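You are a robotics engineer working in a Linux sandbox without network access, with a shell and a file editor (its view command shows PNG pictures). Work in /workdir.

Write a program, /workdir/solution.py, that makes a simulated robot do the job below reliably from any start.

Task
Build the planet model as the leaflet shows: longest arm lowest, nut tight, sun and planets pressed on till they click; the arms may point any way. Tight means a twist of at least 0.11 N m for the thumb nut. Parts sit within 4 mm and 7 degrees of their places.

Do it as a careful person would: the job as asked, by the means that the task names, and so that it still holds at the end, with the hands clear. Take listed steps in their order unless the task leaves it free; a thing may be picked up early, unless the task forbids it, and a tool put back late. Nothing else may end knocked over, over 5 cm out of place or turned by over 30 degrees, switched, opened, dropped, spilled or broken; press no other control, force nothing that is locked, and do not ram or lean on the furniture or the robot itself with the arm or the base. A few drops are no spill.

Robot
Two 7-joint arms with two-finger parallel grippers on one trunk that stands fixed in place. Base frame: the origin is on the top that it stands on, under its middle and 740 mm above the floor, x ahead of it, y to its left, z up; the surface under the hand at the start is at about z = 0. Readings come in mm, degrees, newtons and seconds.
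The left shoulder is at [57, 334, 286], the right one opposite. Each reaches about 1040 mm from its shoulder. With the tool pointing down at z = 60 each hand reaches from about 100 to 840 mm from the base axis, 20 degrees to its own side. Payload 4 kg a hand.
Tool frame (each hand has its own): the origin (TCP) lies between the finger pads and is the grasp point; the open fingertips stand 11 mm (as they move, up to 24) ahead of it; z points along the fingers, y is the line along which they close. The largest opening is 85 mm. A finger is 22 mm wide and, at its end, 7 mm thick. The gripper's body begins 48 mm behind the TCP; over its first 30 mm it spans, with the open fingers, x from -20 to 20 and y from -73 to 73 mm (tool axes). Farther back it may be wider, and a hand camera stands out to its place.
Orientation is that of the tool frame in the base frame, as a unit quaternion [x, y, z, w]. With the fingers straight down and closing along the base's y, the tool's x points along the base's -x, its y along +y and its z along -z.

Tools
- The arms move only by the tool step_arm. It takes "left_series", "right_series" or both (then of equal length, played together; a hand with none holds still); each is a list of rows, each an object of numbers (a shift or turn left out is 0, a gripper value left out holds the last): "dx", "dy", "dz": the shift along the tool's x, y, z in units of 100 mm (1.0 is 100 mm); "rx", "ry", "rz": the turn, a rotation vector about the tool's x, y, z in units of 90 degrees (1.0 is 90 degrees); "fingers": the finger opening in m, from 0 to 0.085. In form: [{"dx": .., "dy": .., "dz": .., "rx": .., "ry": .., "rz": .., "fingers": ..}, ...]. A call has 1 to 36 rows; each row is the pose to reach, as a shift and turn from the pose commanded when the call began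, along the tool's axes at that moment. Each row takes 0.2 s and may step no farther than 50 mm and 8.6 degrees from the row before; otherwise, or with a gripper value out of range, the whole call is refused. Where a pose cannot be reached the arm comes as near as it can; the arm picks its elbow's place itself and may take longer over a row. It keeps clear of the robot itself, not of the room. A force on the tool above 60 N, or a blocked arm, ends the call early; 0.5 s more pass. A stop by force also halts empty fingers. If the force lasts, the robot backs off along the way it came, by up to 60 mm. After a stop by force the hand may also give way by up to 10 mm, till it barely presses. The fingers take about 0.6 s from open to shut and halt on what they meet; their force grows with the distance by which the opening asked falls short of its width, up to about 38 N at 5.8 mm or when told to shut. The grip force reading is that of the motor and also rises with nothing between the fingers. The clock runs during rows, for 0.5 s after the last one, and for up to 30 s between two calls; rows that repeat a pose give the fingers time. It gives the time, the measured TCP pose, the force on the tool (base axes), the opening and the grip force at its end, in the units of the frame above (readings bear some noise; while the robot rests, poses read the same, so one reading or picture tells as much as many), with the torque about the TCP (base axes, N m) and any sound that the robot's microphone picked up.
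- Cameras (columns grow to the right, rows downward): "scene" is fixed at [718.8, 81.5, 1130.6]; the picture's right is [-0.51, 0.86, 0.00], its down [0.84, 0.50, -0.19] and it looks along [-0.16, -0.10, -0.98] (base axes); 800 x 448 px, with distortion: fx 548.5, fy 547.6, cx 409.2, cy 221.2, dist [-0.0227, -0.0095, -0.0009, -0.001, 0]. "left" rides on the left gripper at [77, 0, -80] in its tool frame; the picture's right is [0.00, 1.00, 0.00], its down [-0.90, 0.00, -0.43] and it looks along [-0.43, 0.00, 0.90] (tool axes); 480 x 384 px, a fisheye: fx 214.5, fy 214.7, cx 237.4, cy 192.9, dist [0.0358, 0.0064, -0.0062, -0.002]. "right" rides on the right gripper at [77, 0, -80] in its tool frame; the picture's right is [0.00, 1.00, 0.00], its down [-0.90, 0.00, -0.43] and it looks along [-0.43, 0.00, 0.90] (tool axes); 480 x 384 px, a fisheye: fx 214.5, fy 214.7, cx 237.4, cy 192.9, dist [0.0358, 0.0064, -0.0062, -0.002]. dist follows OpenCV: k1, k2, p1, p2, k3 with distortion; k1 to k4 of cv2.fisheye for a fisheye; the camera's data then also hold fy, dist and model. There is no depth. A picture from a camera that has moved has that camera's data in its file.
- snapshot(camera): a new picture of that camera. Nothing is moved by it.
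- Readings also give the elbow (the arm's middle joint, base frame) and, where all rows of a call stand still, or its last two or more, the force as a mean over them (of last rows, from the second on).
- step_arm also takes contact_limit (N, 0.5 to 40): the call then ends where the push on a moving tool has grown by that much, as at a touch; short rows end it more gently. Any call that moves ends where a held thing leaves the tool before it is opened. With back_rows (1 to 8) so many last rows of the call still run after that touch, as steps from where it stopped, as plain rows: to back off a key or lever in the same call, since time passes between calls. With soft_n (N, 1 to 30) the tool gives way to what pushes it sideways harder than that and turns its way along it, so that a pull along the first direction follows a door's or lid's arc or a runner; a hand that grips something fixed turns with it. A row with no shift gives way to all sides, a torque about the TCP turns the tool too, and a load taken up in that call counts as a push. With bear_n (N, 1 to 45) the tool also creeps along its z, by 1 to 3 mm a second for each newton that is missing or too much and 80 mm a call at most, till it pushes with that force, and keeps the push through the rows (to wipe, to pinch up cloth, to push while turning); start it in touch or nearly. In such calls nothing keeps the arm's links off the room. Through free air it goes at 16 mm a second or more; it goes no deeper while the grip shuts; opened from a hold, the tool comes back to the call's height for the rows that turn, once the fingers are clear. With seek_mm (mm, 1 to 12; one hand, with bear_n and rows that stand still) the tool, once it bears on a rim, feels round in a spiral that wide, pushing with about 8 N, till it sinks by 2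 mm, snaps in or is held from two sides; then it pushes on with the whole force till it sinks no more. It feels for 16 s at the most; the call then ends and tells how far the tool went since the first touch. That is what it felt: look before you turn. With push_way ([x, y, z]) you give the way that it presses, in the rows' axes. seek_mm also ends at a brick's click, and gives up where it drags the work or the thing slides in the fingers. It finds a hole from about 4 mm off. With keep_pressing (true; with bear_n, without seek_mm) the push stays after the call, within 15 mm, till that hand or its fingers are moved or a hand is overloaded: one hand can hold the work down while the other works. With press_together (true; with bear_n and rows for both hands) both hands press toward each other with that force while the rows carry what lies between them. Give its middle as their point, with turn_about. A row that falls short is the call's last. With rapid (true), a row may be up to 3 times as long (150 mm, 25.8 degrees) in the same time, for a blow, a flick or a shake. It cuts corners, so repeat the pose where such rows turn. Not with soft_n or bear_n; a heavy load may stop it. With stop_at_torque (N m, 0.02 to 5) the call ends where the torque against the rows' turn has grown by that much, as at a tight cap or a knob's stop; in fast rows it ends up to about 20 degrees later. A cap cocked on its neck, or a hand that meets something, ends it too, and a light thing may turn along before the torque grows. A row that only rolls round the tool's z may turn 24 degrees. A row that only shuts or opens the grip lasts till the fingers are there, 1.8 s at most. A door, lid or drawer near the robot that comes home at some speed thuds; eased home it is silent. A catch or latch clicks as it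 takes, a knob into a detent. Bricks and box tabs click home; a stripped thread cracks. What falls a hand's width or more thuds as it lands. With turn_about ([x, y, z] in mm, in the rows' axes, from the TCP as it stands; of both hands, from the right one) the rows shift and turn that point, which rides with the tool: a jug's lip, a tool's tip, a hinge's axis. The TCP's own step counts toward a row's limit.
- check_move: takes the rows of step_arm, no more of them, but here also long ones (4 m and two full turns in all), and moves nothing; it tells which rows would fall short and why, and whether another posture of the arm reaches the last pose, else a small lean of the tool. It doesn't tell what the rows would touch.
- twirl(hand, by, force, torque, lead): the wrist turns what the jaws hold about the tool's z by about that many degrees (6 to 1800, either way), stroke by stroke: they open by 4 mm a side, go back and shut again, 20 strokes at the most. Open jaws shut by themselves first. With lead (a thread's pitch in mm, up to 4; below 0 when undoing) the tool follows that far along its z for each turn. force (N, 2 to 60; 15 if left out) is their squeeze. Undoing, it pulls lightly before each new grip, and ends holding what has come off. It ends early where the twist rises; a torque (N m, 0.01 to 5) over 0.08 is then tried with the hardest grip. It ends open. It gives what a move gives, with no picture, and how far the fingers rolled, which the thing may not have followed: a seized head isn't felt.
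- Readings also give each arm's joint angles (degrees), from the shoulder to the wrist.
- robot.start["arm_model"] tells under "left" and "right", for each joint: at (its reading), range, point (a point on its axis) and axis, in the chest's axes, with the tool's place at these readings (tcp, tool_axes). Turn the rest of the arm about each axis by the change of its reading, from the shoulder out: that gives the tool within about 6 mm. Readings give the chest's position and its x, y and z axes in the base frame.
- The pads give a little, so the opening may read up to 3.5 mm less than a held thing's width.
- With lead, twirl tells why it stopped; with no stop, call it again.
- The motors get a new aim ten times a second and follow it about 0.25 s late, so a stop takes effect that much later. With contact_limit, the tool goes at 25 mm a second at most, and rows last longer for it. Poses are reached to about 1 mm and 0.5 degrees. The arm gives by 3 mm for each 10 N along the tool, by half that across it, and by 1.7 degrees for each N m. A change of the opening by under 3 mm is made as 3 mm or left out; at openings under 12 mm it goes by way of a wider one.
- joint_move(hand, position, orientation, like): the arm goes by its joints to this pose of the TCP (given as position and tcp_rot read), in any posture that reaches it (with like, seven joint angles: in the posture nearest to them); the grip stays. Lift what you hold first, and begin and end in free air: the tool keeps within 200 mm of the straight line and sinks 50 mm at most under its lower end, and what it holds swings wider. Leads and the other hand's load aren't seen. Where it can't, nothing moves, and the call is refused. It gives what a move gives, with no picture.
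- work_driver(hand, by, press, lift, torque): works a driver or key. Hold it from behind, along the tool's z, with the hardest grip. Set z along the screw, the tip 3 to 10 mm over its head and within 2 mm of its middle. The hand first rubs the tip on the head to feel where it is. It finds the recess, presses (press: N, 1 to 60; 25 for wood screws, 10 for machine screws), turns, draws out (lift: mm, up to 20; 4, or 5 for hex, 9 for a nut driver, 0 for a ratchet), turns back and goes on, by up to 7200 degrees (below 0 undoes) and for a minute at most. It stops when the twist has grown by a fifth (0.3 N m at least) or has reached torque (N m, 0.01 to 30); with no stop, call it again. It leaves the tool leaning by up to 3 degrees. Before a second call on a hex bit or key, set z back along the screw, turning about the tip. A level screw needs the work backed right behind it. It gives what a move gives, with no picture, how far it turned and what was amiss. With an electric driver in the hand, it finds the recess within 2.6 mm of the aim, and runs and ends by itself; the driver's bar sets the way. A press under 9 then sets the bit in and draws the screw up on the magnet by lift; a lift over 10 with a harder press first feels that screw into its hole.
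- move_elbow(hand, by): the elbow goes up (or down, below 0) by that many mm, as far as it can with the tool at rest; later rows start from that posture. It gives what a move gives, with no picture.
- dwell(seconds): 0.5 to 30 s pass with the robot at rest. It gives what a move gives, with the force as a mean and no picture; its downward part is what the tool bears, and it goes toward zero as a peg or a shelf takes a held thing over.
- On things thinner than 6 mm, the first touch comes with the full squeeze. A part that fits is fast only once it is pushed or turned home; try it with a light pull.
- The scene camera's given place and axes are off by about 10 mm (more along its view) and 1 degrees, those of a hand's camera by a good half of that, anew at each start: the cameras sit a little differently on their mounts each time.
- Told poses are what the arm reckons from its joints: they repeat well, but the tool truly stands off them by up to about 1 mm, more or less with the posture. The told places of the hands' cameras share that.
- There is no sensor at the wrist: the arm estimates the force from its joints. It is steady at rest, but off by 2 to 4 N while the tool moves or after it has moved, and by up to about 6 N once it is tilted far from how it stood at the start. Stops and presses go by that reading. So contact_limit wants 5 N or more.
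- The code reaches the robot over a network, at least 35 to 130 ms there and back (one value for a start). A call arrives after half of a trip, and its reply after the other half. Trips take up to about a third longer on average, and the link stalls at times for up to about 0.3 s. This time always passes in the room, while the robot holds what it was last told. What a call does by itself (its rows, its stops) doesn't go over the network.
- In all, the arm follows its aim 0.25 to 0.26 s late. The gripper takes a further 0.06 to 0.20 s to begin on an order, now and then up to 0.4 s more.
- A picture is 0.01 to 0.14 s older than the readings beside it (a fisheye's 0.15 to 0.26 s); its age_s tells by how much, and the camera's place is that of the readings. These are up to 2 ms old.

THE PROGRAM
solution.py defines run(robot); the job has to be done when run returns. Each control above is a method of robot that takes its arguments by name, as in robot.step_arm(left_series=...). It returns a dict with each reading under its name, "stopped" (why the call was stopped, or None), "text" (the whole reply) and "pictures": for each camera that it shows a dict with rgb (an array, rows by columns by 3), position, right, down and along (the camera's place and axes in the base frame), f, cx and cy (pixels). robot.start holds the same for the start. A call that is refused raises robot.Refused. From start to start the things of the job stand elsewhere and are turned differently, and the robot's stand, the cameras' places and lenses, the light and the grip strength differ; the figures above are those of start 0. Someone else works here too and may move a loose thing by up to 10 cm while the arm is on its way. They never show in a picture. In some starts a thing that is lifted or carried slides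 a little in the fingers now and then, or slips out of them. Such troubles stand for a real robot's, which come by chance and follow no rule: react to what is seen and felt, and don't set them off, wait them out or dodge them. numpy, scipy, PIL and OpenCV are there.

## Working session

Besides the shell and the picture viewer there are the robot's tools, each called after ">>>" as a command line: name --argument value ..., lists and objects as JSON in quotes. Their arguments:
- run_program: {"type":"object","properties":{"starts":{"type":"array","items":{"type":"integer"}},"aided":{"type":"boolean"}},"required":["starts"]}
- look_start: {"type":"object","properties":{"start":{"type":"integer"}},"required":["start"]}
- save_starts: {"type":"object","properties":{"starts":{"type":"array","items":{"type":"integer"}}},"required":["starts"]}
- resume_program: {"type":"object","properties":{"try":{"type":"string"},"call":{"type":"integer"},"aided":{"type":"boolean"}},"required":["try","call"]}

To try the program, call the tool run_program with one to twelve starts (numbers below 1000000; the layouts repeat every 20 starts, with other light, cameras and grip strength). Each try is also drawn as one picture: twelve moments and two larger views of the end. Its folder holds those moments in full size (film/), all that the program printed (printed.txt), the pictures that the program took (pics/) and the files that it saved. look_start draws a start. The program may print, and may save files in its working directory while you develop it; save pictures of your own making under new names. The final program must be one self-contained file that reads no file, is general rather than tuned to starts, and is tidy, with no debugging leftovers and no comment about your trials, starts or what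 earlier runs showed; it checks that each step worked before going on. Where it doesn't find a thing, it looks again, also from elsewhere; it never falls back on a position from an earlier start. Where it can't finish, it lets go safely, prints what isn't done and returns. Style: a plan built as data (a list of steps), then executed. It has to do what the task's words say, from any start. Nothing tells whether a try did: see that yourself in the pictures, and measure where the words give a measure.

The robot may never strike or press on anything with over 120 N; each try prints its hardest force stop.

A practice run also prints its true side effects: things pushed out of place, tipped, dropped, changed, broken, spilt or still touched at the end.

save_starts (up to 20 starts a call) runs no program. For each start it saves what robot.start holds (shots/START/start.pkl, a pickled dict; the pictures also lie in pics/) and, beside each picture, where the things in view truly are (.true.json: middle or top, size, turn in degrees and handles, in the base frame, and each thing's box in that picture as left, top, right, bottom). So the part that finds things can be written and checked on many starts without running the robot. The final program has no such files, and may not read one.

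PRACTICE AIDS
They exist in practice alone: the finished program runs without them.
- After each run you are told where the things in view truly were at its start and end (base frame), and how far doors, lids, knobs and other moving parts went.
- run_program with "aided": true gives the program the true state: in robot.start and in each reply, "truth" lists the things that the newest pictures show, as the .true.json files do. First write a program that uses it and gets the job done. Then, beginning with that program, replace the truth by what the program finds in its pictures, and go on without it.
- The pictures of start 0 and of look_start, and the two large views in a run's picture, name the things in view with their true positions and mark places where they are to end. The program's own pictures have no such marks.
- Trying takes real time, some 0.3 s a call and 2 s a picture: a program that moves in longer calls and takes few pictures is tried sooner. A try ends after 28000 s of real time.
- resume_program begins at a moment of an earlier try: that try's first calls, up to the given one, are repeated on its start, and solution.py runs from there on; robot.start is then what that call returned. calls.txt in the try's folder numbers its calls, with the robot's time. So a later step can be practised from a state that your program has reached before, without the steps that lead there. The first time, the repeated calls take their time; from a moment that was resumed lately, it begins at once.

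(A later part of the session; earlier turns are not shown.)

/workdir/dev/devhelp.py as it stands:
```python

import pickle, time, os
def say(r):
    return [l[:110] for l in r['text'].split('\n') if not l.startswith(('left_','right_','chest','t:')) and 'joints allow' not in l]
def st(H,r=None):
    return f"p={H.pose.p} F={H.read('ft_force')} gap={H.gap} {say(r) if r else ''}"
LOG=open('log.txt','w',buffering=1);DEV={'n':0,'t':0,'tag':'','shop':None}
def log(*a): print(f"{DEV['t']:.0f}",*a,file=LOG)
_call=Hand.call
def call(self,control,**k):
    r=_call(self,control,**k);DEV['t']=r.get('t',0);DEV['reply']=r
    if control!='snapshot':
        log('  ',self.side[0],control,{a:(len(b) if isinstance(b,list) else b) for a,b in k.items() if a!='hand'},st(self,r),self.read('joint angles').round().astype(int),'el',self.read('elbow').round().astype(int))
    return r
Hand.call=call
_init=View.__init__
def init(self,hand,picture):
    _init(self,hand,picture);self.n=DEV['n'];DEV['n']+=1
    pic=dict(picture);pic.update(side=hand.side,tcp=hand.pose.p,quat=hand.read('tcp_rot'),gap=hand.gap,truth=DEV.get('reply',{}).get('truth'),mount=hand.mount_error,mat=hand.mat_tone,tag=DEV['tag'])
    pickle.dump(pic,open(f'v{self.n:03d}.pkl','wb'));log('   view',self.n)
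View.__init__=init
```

View /tmp/a.png

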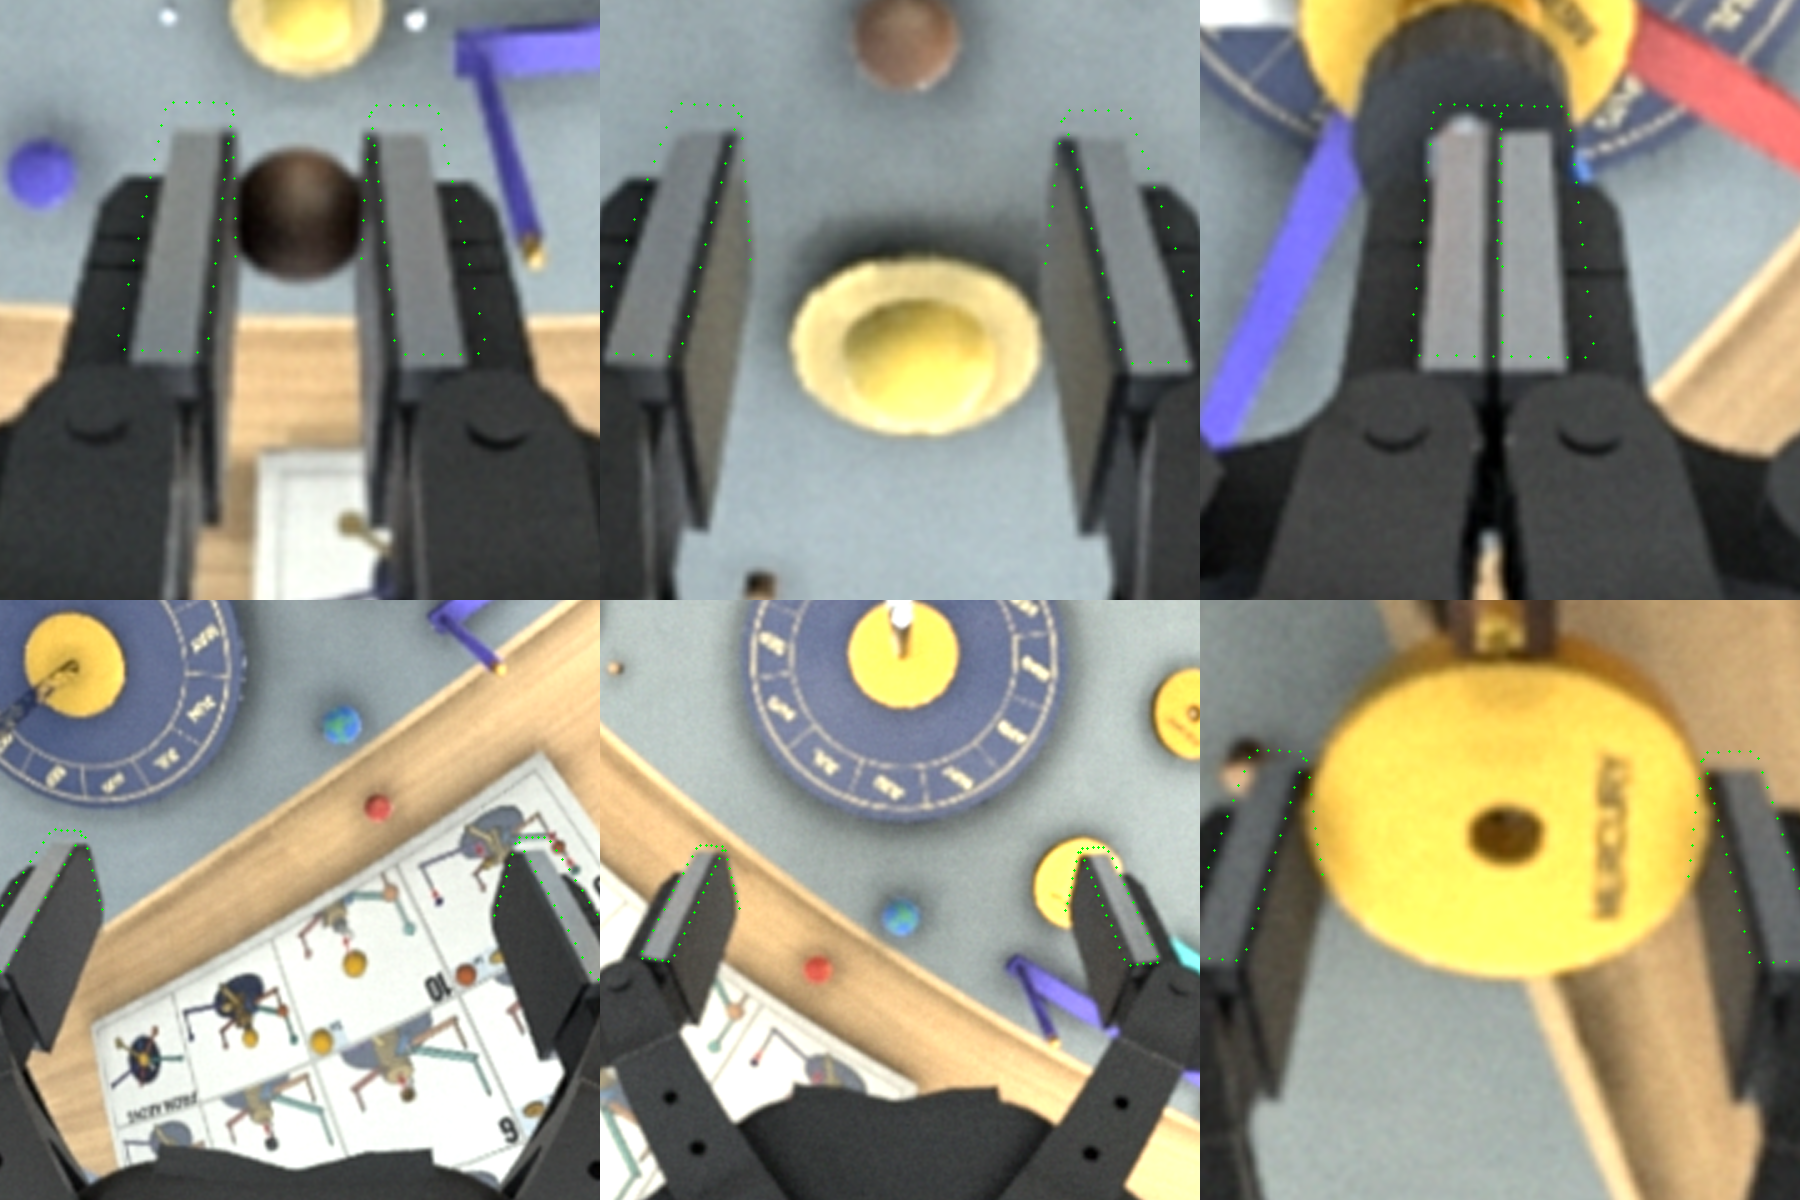

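```bash
cd /workdir/dev && ls -la && cat build.sh && cat p1_geom.py p2_kin.py
```

```text
total 124
drwxr-xr-x 2 agent agent 4096 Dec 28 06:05 .
drwxr-xr-x 8 agent agent 4096 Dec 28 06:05 ..
-rw-r--r-- 1 agent agent 2963 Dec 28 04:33 ba.py
-rwxr-xr-x 1 agent agent  133 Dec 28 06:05 build.sh
-rw-r--r-- 1 agent agent  261 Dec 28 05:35 crop.py
-rw-r--r-- 1 agent agent 1179 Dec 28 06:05 devhelp.py
-rw-r--r-- 1 agent agent 2525 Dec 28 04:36 dial.py
-rw-r--r-- 1 agent agent 1431 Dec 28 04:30 e1.py
-rw-r--r-- 1 agent agent 1634 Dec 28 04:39 e2.py
-rw-r--r-- 1 agent agent 2364 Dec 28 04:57 e3.py
-rw-r--r-- 1 agent agent 1495 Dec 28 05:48 e4.py
-rw-r--r-- 1 agent agent  460 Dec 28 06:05 e5.py
-rw-r--r-- 1 agent agent 1046 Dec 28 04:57 gridv.py
-rw-r--r-- 1 agent agent 2617 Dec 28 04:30 lib0.py
-rw-r--r-- 1 agent agent  801 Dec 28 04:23 mont.py
-rw-r--r-- 1 agent agent 2825 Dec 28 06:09 off.py
-rw-r--r-- 1 agent agent 2709 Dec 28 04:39 p1_geom.py
-rw-r--r-- 1 agent agent 7487 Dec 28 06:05 p2_kin.py
-rw-r--r-- 1 agent agent 2499 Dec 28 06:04 p3_parts.py
-rw-r--r-- 1 agent agent 6985 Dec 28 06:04 p4_view.py
-rw-r--r-- 1 agent agent 7510 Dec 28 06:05 p5_room.py
-rw-r--r-- 1 agent agent 8708 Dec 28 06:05 p7_shop.py
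-rw-r--r-- 1 agent agent  227 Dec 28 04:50 show.py
-rw-r--r-- 1 agent agent 1046 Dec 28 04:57 t.py
-rw-r--r-- 1 agent agent  823 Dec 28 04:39 t_kin.py
-rw-r--r-- 1 agent agent 2465 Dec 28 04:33 vis.py
#!/bin/bash
cd /workdir; cat $(ls dev/p[0-9]*_*.py | sort -V) dev/devhelp.py dev/$1 > solution.py; python3 -m py_compile solution.py
import itertools
import math

import cv2
import numpy as np
from scipy import ndimage
from scipy.optimize import least_squares
from scipy.spatial.transform import Rotation

UP = np.array([0.0, 0.0, 1.0])
POINTING_DOWN = np.diag([1.0, -1.0, -1.0])


class Trouble(Exception):
    """A step did not work out; the message says what was seen or felt."""


# ---------------------------------------------------------------- geometry (mm, degrees)

def norm(v):
    return float(np.linalg.norm(v))


def unit(v):
    v = np.asarray(v, float)
    return v / (np.linalg.norm(v, axis=-1, keepdims=True) + 1e-12)


def turn(rotvec):
    """Rotation matrix of a rotation vector."""
    x, y, z = rotvec
    size = math.sqrt(x * x + y * y + z * z)
    if size < 1e-9:
        return np.eye(3)
    k = np.array([[0, -z, y], [z, 0, -x], [-y, x, 0]]) / size
    return np.eye(3) + math.sin(math.radians(size)) * k + (1 - math.cos(math.radians(size))) * k @ k


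def rotvec_of(R):
    return Rotation.from_matrix(R).as_rotvec(degrees=True)


def angle_between(a, b):
    return math.degrees(math.atan2(norm(np.cross(a, b)), float(np.dot(a, b))))


def turn_onto(a, b):
    """The smallest rotation that takes direction a to direction b."""
    axis = np.cross(a, b)
    if norm(axis) < 1e-9:
        axis = across(a)[0]
    return turn(unit(axis) * angle_between(a, b))


def across(axis):
    """Two unit vectors at right angles to an axis and to each other."""
    axis = unit(axis)
    u = unit(np.cross([0.0, 1.0, 0.0] if abs(axis[1]) < 0.9 else [1.0, 0.0, 0.0], axis))
    return u, np.cross(axis, u)


def wrap(angle):
    return (angle + 180.0) % 360.0 - 180.0


def heading(angle):
    return np.array([math.cos(math.radians(angle)), math.sin(math.radians(angle)), 0.0])


def bearing(v):
    return math.degrees(math.atan2(v[1], v[0]))


def at_height(p, z):
    return np.array([p[0], p[1], z], float)


def tool_axes(yaw, pitch=0.0, roll=0.0):
    """A tool pointing down with its camera towards yaw; pitch swings the fingers to the camera's side."""
    return turn(UP * yaw) @ POINTING_DOWN @ turn([roll, 0, 0]) @ turn([0, pitch, 0])


class Pose:
    def __init__(self, p, R=None):
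        self.p = np.array(p, float)
        self.R = np.eye(3) if R is None else np.array(R, float)

    def __matmul__(self, other):
        return Pose(self.p + self.R @ other.p, self.R @ other.R)

    def inverse(self):
        return Pose(-self.R.T @ self.p, self.R.T)

    def to_world(self, points):
        return np.asarray(points, float) @ self.R.T + self.p

    def to_local(self, points):
        return (np.asarray(points, float) - self.p) @ self.R

    def shifted(self, by):
        return Pose(self.p + by, self.R)


# ---------------------------------------------------------------- the robot's arms

class Linkage:
    """One arm's joints, for telling beforehand what it reaches with its elbow up."""

    def __init__(self, start, side):
        model = start["arm_model"][side]
        chest = Pose(start["chest position"], np.array(start["chest axes"]).T)
        self.zero = np.array(model["at"], float)
        self.limits = np.array(model["range"], float)
        self.points = chest.to_world(model["point"])
        self.axes = unit(np.array(model["axis"]) @ chest.R.T)
        u, _, vt = np.linalg.svd(chest.R @ np.array(model["tool_axes"]).T)
        self.tool = Pose(chest.to_world(model["tcp"]), u @ vt)
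        self.column = at_height(self.points[0], 0.0)
        self.sense = np.sign(self.axes[0][2])

    def forward(self, q):
        """The tool's pose, and each joint's point and axis."""
        R, t = np.eye(3), np.zeros(3)
        points, axes = np.empty((7, 3)), np.empty((7, 3))
        for i in range(7):
            points[i], axes[i] = R @ self.points[i] + t, R @ self.axes[i]
            R = R @ turn(self.axes[i] * (q[i] - self.zero[i]))
            t = points[i] - R @ self.points[i]
        return Pose(t, R) @ self.tool, points, axes

    def follow(self, pose, q):
        """Joint angles near q that give the pose with the third joint straight, or None."""
        q = np.array(q, float)
        q[2] = 0.0
        free = [0, 1, 3, 4, 5, 6]
        for _ in range(25):
            now, points, axes = self.forward(q)
            miss = np.r_[pose.p - now.p, np.radians(rotvec_of(pose.R @ now.R.T)) * 300]
            if norm(miss) < 1.0:
                return q
            J = np.hstack([np.cross(axes, now.p - points), axes * 300])[free].T
            step = np.degrees(np.linalg.solve(J.T @ J + 40 * np.eye(6), J.T @ miss))
            q[free] += step * min(1.0, 35 / (np.abs(step).max() + 1e-9))
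            q[3] = max(q[3], 3.0)
        return None

    def slack(self, q):
        """How many degrees are left to the nearest joint limit; a nearly straight elbow counts as one."""
        return min((q - self.limits[:, 0]).min(), (self.limits[:, 1] - q).min(), (q[3] - 12.0) / 2)

    def solve(self, pose):
        """The elbow-up posture for a pose, or None where the arm does not reach it."""
        wrist = pose.p - 309.0 * pose.R[:, 2] - self.column
        span = norm(wrist - UP * self.points[1][2])
        if not 240.0 < span < 812.0:
            return None
        azimuth = bearing(wrist)
        bend = 2 * math.degrees(math.acos(min(span / 820.0, 1.0)))
        roll = wrap(swing_and_twist(pose.R)[1] - azimuth)
        q = self.follow(pose, [self.sense * azimuth, 90 - bend / 2, 0, bend, 0, 90 - bend / 2, self.sense * roll])
        if q is None:
            return None
        if abs(wrap(q[4])) > 115:
            q[4:] = q[4] + 180, -q[5], q[6] + 180
        q = wrap(q)
        return q if self.slack(q) > 3.0 else None


def swing_and_twist(R):
    """An orientation as a lean from pointing down (a rotation vector) and a yaw before that lean."""
    lean = turn_onto(-UP, R[:, 2])
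    return rotvec_of(lean), bearing((lean.T @ R)[:, 0])


class Hand:
    """Moves one hand along straight lines and keeps its newest readings."""

    def __init__(self, robot, side, readings):
        self.robot, self.side, self.readings = robot, side, readings
        self.links = Linkage(robot.start, side)
        self.mount_error, self.mat_tone = np.zeros(6), np.array([4.55, -0.07, 0.02])

    def read(self, name):
        return np.array(self.readings[f"{self.side}_{name}"], float)

    @property
    def pose(self):
        return Pose(self.read("position"), Rotation.from_quat(self.read("tcp_rot")).as_matrix())

    @property
    def gap(self):
        return float(self.read("finger_gap"))

    def call(self, control, **arguments):
        try:
            reply = getattr(self.robot, control)(**arguments)
        except self.robot.Refused as refusal:
            raise Trouble(f"{control} was refused: {refusal}") from refusal
        self.readings.update({name: value for name, value in reply.items() if name in self.readings})
        return reply

    def rows_to(self, poses, gap=None):
        here, rows = self.pose, []
        for pose in poses:
            numbers = np.r_[here.to_local(pose.p) / 100, rotvec_of(here.R.T @ pose.R) / 90]
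            rows.append(dict(zip(("dx", "dy", "dz", "rx", "ry", "rz"), map(float, numbers))))
            if gap is not None:
                rows[-1]["fingers"] = float(np.clip(gap, 0, 85)) / 1000
        return rows

    def play(self, poses, gap=None, **options):
        return self.call("step_arm", **{f"{self.side}_series": self.rows_to(poses, gap)}, **options)

    def between(self, a, b, stride):
        """Poses from a to b, turning the way that keeps the last joint within its range."""
        (lean_a, yaw_a), (lean_b, yaw_b) = swing_and_twist(a.R), swing_and_twist(b.R)
        out_a, out_b = (bearing(x.p - 309.0 * x.R[:, 2] - self.links.column) for x in (a, b))
        spin = wrap(yaw_b - out_b) - wrap(yaw_a - out_a) + wrap(out_b - out_a)
        if abs(wrap(spin)) < 12:
            spin = wrap(spin)
        count = max(1, math.ceil(norm(b.p - a.p) / stride), math.ceil(math.hypot(spin, 1.3 * norm(lean_b - lean_a)) / 8))
        return [Pose(a.p + (b.p - a.p) * t, turn(lean_a + (lean_b - lean_a) * t) @ tool_axes(yaw_a + spin * t))
                for t in np.arange(1, count + 1) / count]

    def path(self, goals, stride=45.0):
        poses = []
        for goal in goals:
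            poses += self.between(poses[-1] if poses else self.pose, goal, stride)
        return poses

    def move(self, *goals, gap=None, stride=45.0, rest=0):
        """Go through the goals in free air."""
        poses = self.path(goals, stride)
        poses += poses[-1:] * rest
        while poses:
            count = len(poses) if len(poses) <= 36 else math.ceil(len(poses) / math.ceil(len(poses) / 36))
            reply = self.play(poses[:count], gap)
            if reply["stopped"] or norm(self.pose.p - poses[count - 1].p) > 6:
                raise Trouble(f"the {self.side} hand did not get there: {reply['stopped'] or 'out of reach'}")
            poses = poses[count:]
        return reply

    def settle(self, goal, within=0.25, gap=None):
        """Go to a pose and take out what the arm misses it by."""
        for _ in range(4):
            self.move(goal, gap=gap)
            if norm(self.pose.p - goal.p) < within and norm(rotvec_of(self.pose.R.T @ goal.R)) < 0.4:
                break

    def swing_to(self, goal):
        """Go by the joints into the elbow-up posture of a pose."""
        q = self.links.solve(goal)
        if q is None:
            raise Trouble(f"the {self.side} hand does not reach {goal.p.round()}")
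        self.call("joint_move", hand=self.side, position=goal.p.tolist(),
                  orientation=Rotation.from_matrix(goal.R).as_quat().tolist(), like=q.tolist())

    def look(self):
        return View(self, self.call("snapshot", camera=self.side)["pictures"][self.side])

    def fingers(self, gap):
        return self.play([self.pose], gap)

    def feel(self, goal, limit, stride=4.0):
        """Go slowly towards a pose until something pushes back; tells whether it did."""
        stride = max(stride, norm(goal.p - self.pose.p) / 34)
        return self.play(self.between(self.pose, goal, stride), contact_limit=limit)
```

```bash
cd /workdir/dev && cat p3_parts.py p4_view.py p5_room.py
```

```text
# ---------------------------------------------------------------- the gripper's shape, in tool axes

def tip_reach(gap):
    """How far the fingertips stand ahead of the TCP at this opening."""
    return math.sqrt(57.4 ** 2 - (gap / 2 - 5.5) ** 2) - 33.4


def gripper_boxes(gap):
    """Rows of (x0, y0, z0, x1, y1, z1); the first four are the pads."""
    tip, inner = tip_reach(gap), gap / 2
    finger = [(-11, inner, tip - 5, 11, inner + 7, tip), (-11, inner, tip - 37, 11, inner + 13, tip - 5),
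              (-19, inner, -35, 19, inner + 33, tip - 37), (-20, 14, -90, 20, 65 + 0.14 * gap, -35)]
    both = [box for x0, y0, z0, x1, y1, z1 in finger for box in ((x0, y0, z0, x1, y1, z1), (x0, -y1, z0, x1, -y0, z1))]
    body = [(-20, -20, -90, 20, 20, -48), (-38, -42, -180, 38, 42, -88), (-55, -25, -121, -29, 25, -84),
            (37, -22, -122, 100, 22, -84), (37, -55, -178, 85, 55, -130), (-46, -46, -355, 46, 46, -180)]
    return np.array(both + body, float)


def box_points(boxes):
    """The corners and the middles of the edges and faces of each box."""
    share = np.array(list(itertools.product((0, 0.5, 1), repeat=3)))
    return boxes[:, None, :3] + share * (boxes[:, None, 3:] - boxes[:, None, :3])


def box_distance(points, low, high):
    outside = np.maximum(low - points, points - high)
    return np.linalg.norm(np.maximum(outside, 0), axis=-1) + np.minimum(outside.max(-1), 0)


# ---------------------------------------------------------------- outlines: (points, directions along the edge)

def circle(middle, axis, radius, count=48):
    u, v = across(axis)
    angles = np.linspace(0, 2 * np.pi, count, endpoint=False)[:, None]
    return middle + radius * (np.cos(angles) * u + np.sin(angles) * v), np.cos(angles) * v - np.sin(angles) * u


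def line(a, b, count):
    a, b = np.asarray(a, float), np.asarray(b, float)
    return a + ((np.arange(count) + 0.5) / count)[:, None] * (b - a), np.tile(unit(b - a), (count, 1))


def joined(*outlines):
    return tuple(np.concatenate(column) for column in zip(*outlines))


def sphere_outline(middle, radius, eye, count=40):
    distance = norm(eye - middle)
    shrink = radius / distance
    return circle(middle + (eye - middle) * shrink ** 2, eye - middle, radius * math.sqrt(1 - shrink ** 2), count)


def rod_outline(a, b, radius, eye, count):
    side = radius * unit(np.cross(np.subtract(b, a), eye - np.asarray(a, float)))
    return joined(line(a + side, b + side, count), line(a - side, b - side, count))

# ---------------------------------------------------------------- pictures

def tone_of(rgb):
    """Log brightness, redness and blueness; shade changes only the first."""
    logs = np.log(rgb + 6.0)
    return np.stack([logs.mean(-1), logs[..., 0] - logs[..., 1], logs[..., 2] - logs[..., 1]], -1)


def sample(image, pixels):
    flat = np.clip(pixels, -9, 9999).reshape(-1, pixels.shape[-2], 2).astype(np.float32)
    values = cv2.remap(image, flat, None, cv2.INTER_LINEAR, borderValue=(np.nan,) * 3)
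    return values.reshape(pixels.shape[:-1] + image.shape[2:])


class View:
    """A picture of a hand's camera, with the gripper and the lens's dark corners blanked out."""

    def __init__(self, hand, picture):
        u, _, vt = np.linalg.svd(np.column_stack([picture["right"], picture["down"], picture["along"]]))
        self.hand, self.tool, self.told = hand, hand.pose, Pose(picture["position"], u @ vt)
        self.focal, self.middle = np.array([picture["f"], picture["fy"]]), np.array([picture["cx"], picture["cy"]])
        self.bend = np.r_[picture["dist"][::-1], 1.0]
        self.whole = np.asarray(picture["rgb"], np.float32)
        hidden = np.ones(self.whole.shape[:2], np.uint8)
        cv2.circle(hidden, tuple(self.middle.round().astype(int).tolist()), int(1.08 * self.focal[0]), 0, -1)
        for box in box_points(gripper_boxes(hand.gap)[:9]):
            cv2.fillConvexPoly(hidden, cv2.convexHull(self.project(self.tool.to_world(box)).round().astype(np.int32)), 1)
        self.rgb = np.where(hidden[..., None] > 0, np.float32("nan"), self.whole)

    def camera(self, mount_error=None):
        error = self.hand.mount_error if mount_error is None else mount_error
        return self.told @ Pose(error[:3], turn(error[3:]))

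    @property
    def eye(self):
        return self.camera().p

    def project(self, points):
        q = self.camera().to_local(points)
        off = np.hypot(q[..., 0], q[..., 1]) + 1e-9
        angle = np.minimum(np.arctan2(off, q[..., 2]), 1.5)
        return q[..., :2] * (angle * np.polyval(self.bend, angle ** 2) / off)[..., None] * self.focal + self.middle

    def rays(self, pixels):
        m = (np.asarray(pixels, float) - self.middle) / self.focal
        bent = angle = np.hypot(m[..., 0], m[..., 1]) + 1e-9
        for _ in range(6):
            angle = bent / np.polyval(self.bend, angle ** 2)
        return np.concatenate([m * (np.sin(angle) / bent)[..., None], np.cos(angle)[..., None]], -1) @ self.camera().R.T

    def tones(self, points):
        """The tone seen at each point against that of the board's mat; NaN where it is hidden."""
        return tone_of(sample(self.rgb, self.project(points))) - self.hand.mat_tone

    def trace(self, points, directions, reach, thin=False):
        """For each point of an outline the clearest edge (or thin light line) within reach pixels across it."""
        pixels = self.project(points)
        along = unit(self.project(points + 0.1 * directions) - pixels)
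        normals = np.stack([-along[:, 1], along[:, 0]], -1)
        steps = np.arange(-reach - 2, reach + 2.01, 0.25)
        strips = pixels[:, None] + steps[:, None] * normals[:, None]
        colours = sum(sample(self.rgb, strips + shift * along[:, None]) for shift in (-0.8, 0, 0.8)) / 3
        slope = ndimage.gaussian_filter1d(colours, 2.4, axis=1, order=2 if thin else 1, truncate=3)
        strength = -16 * slope[..., :2].sum(-1) if thin else 4 * np.linalg.norm(slope, axis=-1)
        strength = np.nan_to_num(strength)[:, 7:-7]
        before, peak, after = strength[:, :-2], strength[:, 1:-1], strength[:, 2:]
        merit = peak * ((peak > before) & (peak >= after) & (before * after > 0)) / (1 + (steps[8:-8] / reach) ** 2)
        rows, best = np.arange(len(points)), merit.argmax(1)
        a, b, c = before[rows, best], peak[rows, best], after[rows, best]
        offset = steps[8:-8][best] + 0.25 * np.clip((a - c) / (2 * (a - 2 * b + c) - 1e-6), -1, 1)
        weight = np.clip((merit[rows, best] - 2.5) / 10, 0, 1)
        return pixels + offset[:, None] * normals, normals, np.where(np.isnan(colours[:, len(steps) // 2, 0]), np.nan, weight)


def fit_outline(views, outline, guess, spread, reaches=(5, 3, 2), thin=False):
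    """Adjust the numbers that outline(numbers, view) depends on till it lies on the edges in all views.

    Returns them and the share of the visible outline that met an edge."""
    numbers = guess = np.array(guess, float)

    def misses(trial):
        return np.concatenate([((view.project(outline(trial, view)[0]) - pixels) * normals).sum(1)
                               for view, (pixels, normals, _) in zip(views, traces)])

    for reach in reaches:
        traces = [view.trace(*outline(numbers, view), reach, thin) for view in views]
        weight = np.concatenate([trace[2] for trace in traces])
        visible, weight = ~np.isnan(weight), np.nan_to_num(weight)
        for softness in (0.5 * reach, 0.3 * reach, 0.2 * reach):
            miss = misses(numbers)
            J = np.column_stack([(misses(numbers + 0.02 * step) - miss) / 0.02 for step in np.eye(len(guess))])
            trust = weight / (1 + (miss / softness) ** 2)
            prior = 1 / np.square(spread) * np.ones(len(guess))
            numbers = numbers - np.linalg.solve(J.T @ (J * trust[:, None]) + np.diag(prior),
                                                J.T @ (trust * miss) + prior * (numbers - guess))
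    met = (np.abs(misses(numbers)) < 0.9) & (weight > 0.1)
    return numbers, met.sum() / max(visible.sum(), 0.4 * len(visible))


def plan_grid(frame, low, high, step, z):
    """Points of a level grid in a frame; the first index runs along its x."""
    x, y = np.meshgrid(np.arange(low[0], high[0], step), np.arange(low[1], high[1], step), indexing="ij")
    return frame.to_world(np.stack([x, y, np.full_like(x, z, float)], -1))


def plan_picture(views, grid):
    """The tones on a level grid, each from the view that looks down on it most steeply."""
    tones, steepest = np.full(grid.shape, np.nan, np.float32), np.zeros(grid.shape[:2])
    for view in views:
        seen, steep = view.tones(grid), unit(view.eye - grid)[..., 2]
        better = (steep > steepest) & ~np.isnan(seen[..., 0])
        tones[better], steepest[better] = seen[better], steep[better]
    return tones


def likeness(tones, tone, spread):
    """1 where the tones are this one, falling to 0; 0 where nothing was seen."""
    return np.nan_to_num(np.exp(-0.5 * np.square((tones - tone) / spread).sum(-1) ** 2 / 4)).astype(np.float32)


def ring_mean(image, inner, outer):
    """The mean over a ring (radii in pixels) about each pixel."""
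    span = np.arange(-math.ceil(outer), math.ceil(outer) + 1)
    radius = np.hypot(span[:, None], span)
    kernel = (np.clip(outer + 0.5 - radius, 0, 1) - (np.clip(inner + 0.5 - radius, 0, 1) if inner else 0)).astype(np.float32)
    return cv2.filter2D(image, -1, kernel / kernel.sum(), borderType=cv2.BORDER_CONSTANT)

# ---------------------------------------------------------------- the room: table, board, leaflet

WOOD, WOOD_SPREAD = (0.1, 0.25, -0.31), (0.35, 0.06, 0.08)
BOARD_TOP, BOARD_RIM = 8.0, 7.0
LEAFLET_WIDTH, LEAFLET_LENGTH, LEAFLET_LEAN = 430.0, 305.0, 30.0
DIAL_RADIUS, DIAL_TOP, DIAL_RINGS = 85.0, 25.0, (57.4, 78.2)
FIRST_SEAT, POST_TOP, PIN_TOP = 28.0, 140.0, 116.0


def find_dial(views):
    """The middle of the dial, which is darker and bluer than the mat and has a brass boss; or None."""
    best, middle = 0.45, None
    for view in views:
        grid = plan_grid(Pose(at_height(view.eye, 0)), (-650, -650), (650, 650), 4, DIAL_TOP)
        tones = view.tones(grid)
        seen = (~np.isnan(tones)).astype(np.float32)
        boss, face, mat = (ring_mean(np.nan_to_num(tones), *ring) / np.maximum(ring_mean(seen, *ring), 0.3)
                           for ring in ((0, 6), (8, 20), (24, 29)))
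        score = np.clip([(face - mat)[..., 2] / 0.25, (mat - face)[..., 0] / 0.25, (mat - boss)[..., 2] / 0.75], 0, 1.2)
        score = score.prod(0) ** (1 / 2) * unit(view.eye - grid)[..., 2] ** 0.5 * ring_mean(seen, 0, 20)[..., 0]
        if score.max() > best:
            best, middle = score.max(), grid.reshape(-1, 3)[score.argmax()]
    return middle if middle is None else at_height(middle, 0)


def balance_colours(hand, views, dial):
    """Take the mat round the dial as the measure for a camera's brightness and colour cast."""
    ring = joined(*(circle(dial + UP * BOARD_TOP, UP, radius, 90) for radius in (105, 115, 125)))[0]
    tones = np.concatenate([view.tones(ring) for view in views])
    if np.isfinite(tones[:, 0]).sum() > 60:
        hand.mat_tone = hand.mat_tone + np.nanmedian(tones, 0)


def dial_rings(middle):
    return joined(*(circle(middle + UP * DIAL_TOP, UP, radius, 72) for radius in DIAL_RINGS))


def fit_dial(views, middle, rise=0.01):
    """The dial's middle from its two gold rings, and how well they fit."""
    return fit_outline(views, lambda p, view: dial_rings(p), middle, (20, 20, rise), (5, 4, 3, 2), thin=True)


def fit_mount(hand, views):
    """Find how a hand's camera sits on its mount, so that all its views of the dial agree; returns the middle."""
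    sightings = []
    for view in views:
        rough = find_dial([view])
        if rough is not None:
            middle, quality = fit_dial([view], rough, rise=20)
            if quality > 0.5:
                sightings.append((view, view.camera().to_local(middle + UP * DIAL_TOP)))
    if len(sightings) < 3:
        raise Trouble(f"the {hand.side} camera does not see the dial well enough")
    spread = np.array([8, 8, 12, 0.8, 0.8, 0.8, 1e4, 1e4])

    def disagreement(numbers):
        seen = [view.camera(numbers[:6]).to_world(local) - [*numbers[6:], DIAL_TOP] for view, local in sightings]
        return np.r_[np.ravel(seen), numbers / spread]

    def rings(numbers, view):
        points, directions = dial_rings(at_height(numbers[6:], 0))
        return (view.camera() @ view.camera(numbers[:6]).inverse()).to_world(points), directions

    numbers = least_squares(disagreement, np.zeros(8), loss="soft_l1").x
    numbers, _ = fit_outline([view for view, _ in sightings], rings, numbers, spread, (3, 2, 2), thin=True)
    hand.mount_error = numbers[:6]
    return at_height(numbers[6:], 0)


class Room:
    """The fixed things. The bench frame lies under the board's middle, x away from the robot, y along the board."""

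    def __init__(self, views, dial, columns):
        self.columns = np.array(columns)
        self.find_board(views, dial)
        grid = plan_grid(self.bench, (-600, -900), (400, 900), 2.5, 0.0)
        self.find_table(self.bench.to_local(grid), likeness(plan_picture(views, grid), WOOD, WOOD_SPREAD))
        self.find_leaflet(views)

    def find_board(self, views, dial):
        grid = plan_grid(Pose(dial), (-650, -650), (650, 650), 2.5, BOARD_TOP)
        mat = (cv2.blur(likeness(plan_picture(views, grid), (0, 0, 0), (0.3, 0.06, 0.06)), (3, 3)) > 0.5).astype(np.uint8)
        _, labels = cv2.connectedComponents(cv2.morphologyEx(mat, cv2.MORPH_OPEN, np.ones((5, 5), np.uint8)))
        near = np.linalg.norm(grid - dial, axis=-1) < DIAL_RADIUS + 45
        touching = np.bincount(labels[near & (labels > 0)])
        if not touching.any():
            raise Trouble("the board is not to be seen")
        points = grid[np.isin(labels, np.flatnonzero(touching > 0.1 * touching.max()))][:, :2]
        middle, size, angle = cv2.minAreaRect(points.astype(np.float32))
        front = heading(angle + (90 if size[0] > size[1] else 0))
        self.bench = Pose(at_height(middle, 0), turn(UP * bearing(front * np.sign(front[:2] @ middle))))
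        self.board = np.array([min(size) / 2 + BOARD_RIM + 1, max(size) / 2 + BOARD_RIM + 1, BOARD_TOP])

    def find_table(self, grid, wood):
        """How far the wooden top was seen to go; walls may stand beyond its ends."""
        wooden = cv2.morphologyEx((wood > 0.5).astype(np.uint8), cv2.MORPH_OPEN, np.ones((9, 9), np.uint8))
        _, labels = cv2.connectedComponents(wooden)
        beside = (np.abs(grid[..., :2]) < self.board[:2] + 30).all(-1) & (labels > 0)
        points = grid[np.isin(labels, labels[beside])][:, :2]
        self.table = np.array([np.minimum(points.min(0, initial=0), -self.board[:2]),
                               np.maximum(points.max(0, initial=0), self.board[:2])])
        columns = self.bench.to_local(self.columns)[:, 1]
        self.walls = min(self.table[0, 1], columns.min() - 200), max(self.table[1, 1], columns.max() + 100)

    def find_leaflet(self, views):
        """The leaflet's lower edge: a straight stretch of paper of its width, with wood before and beside it."""
        best, width = -np.inf, int(LEAFLET_WIDTH / 2.5)
        for angle in np.arange(-12, 12.1, 1.5):
            frame = self.bench @ Pose((-self.board[0], 0, 0), turn(UP * angle))
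            grid = plan_grid(frame, (-220, -520), (30, 520), 2.5, 0.0)
            tones = plan_picture(views, grid)
            paper = likeness(tones, (0.1, 0.06, -0.05), (0.6, 0.08, 0.09)) - likeness(tones, WOOD, WOOD_SPREAD)
            inside, longer = cv2.blur(paper, (width, 5)), cv2.blur(paper, (width + 40, 5))
            beside = (longer * (width + 40) - inside * width) / 40
            score = (inside - 0.4 * beside)[:-5] - inside[5:]
            if score.max() > best:
                row, column = np.unravel_index(score.argmax(), score.shape)
                best, self.leaflet = score.max(), Pose(grid[row + 3, column], frame.R @ turn([0, -LEAFLET_LEAN, 0]))

    def floor_height(self, point, margin=0.0):
        return BOARD_TOP if (np.abs(self.bench.to_local(point)[:2]) < self.board[:2] + margin).all() else 0.0

    def floor_distance(self, points):
        return np.minimum(points[..., 2], box_distance(self.bench.to_local(points), -self.board, self.board))

    def wall_distance(self, points):
        """The distance to the leaflet, the walls and the robot's own columns."""
        along = self.bench.to_local(points)[..., 1]
        sheet = box_distance(self.leaflet.to_local(points), np.array([-250, -LEAFLET_WIDTH / 2, -40]),
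                             np.array([0, LEAFLET_WIDTH / 2, LEAFLET_LENGTH]))
        column = np.linalg.norm(points[..., None, :2] - self.columns[:, :2], axis=-1).min(-1) - 62
        return np.minimum.reduce([sheet, along - self.walls[0], self.walls[1] - along,
                                  np.maximum(column, points[..., 2] - 350)])
```

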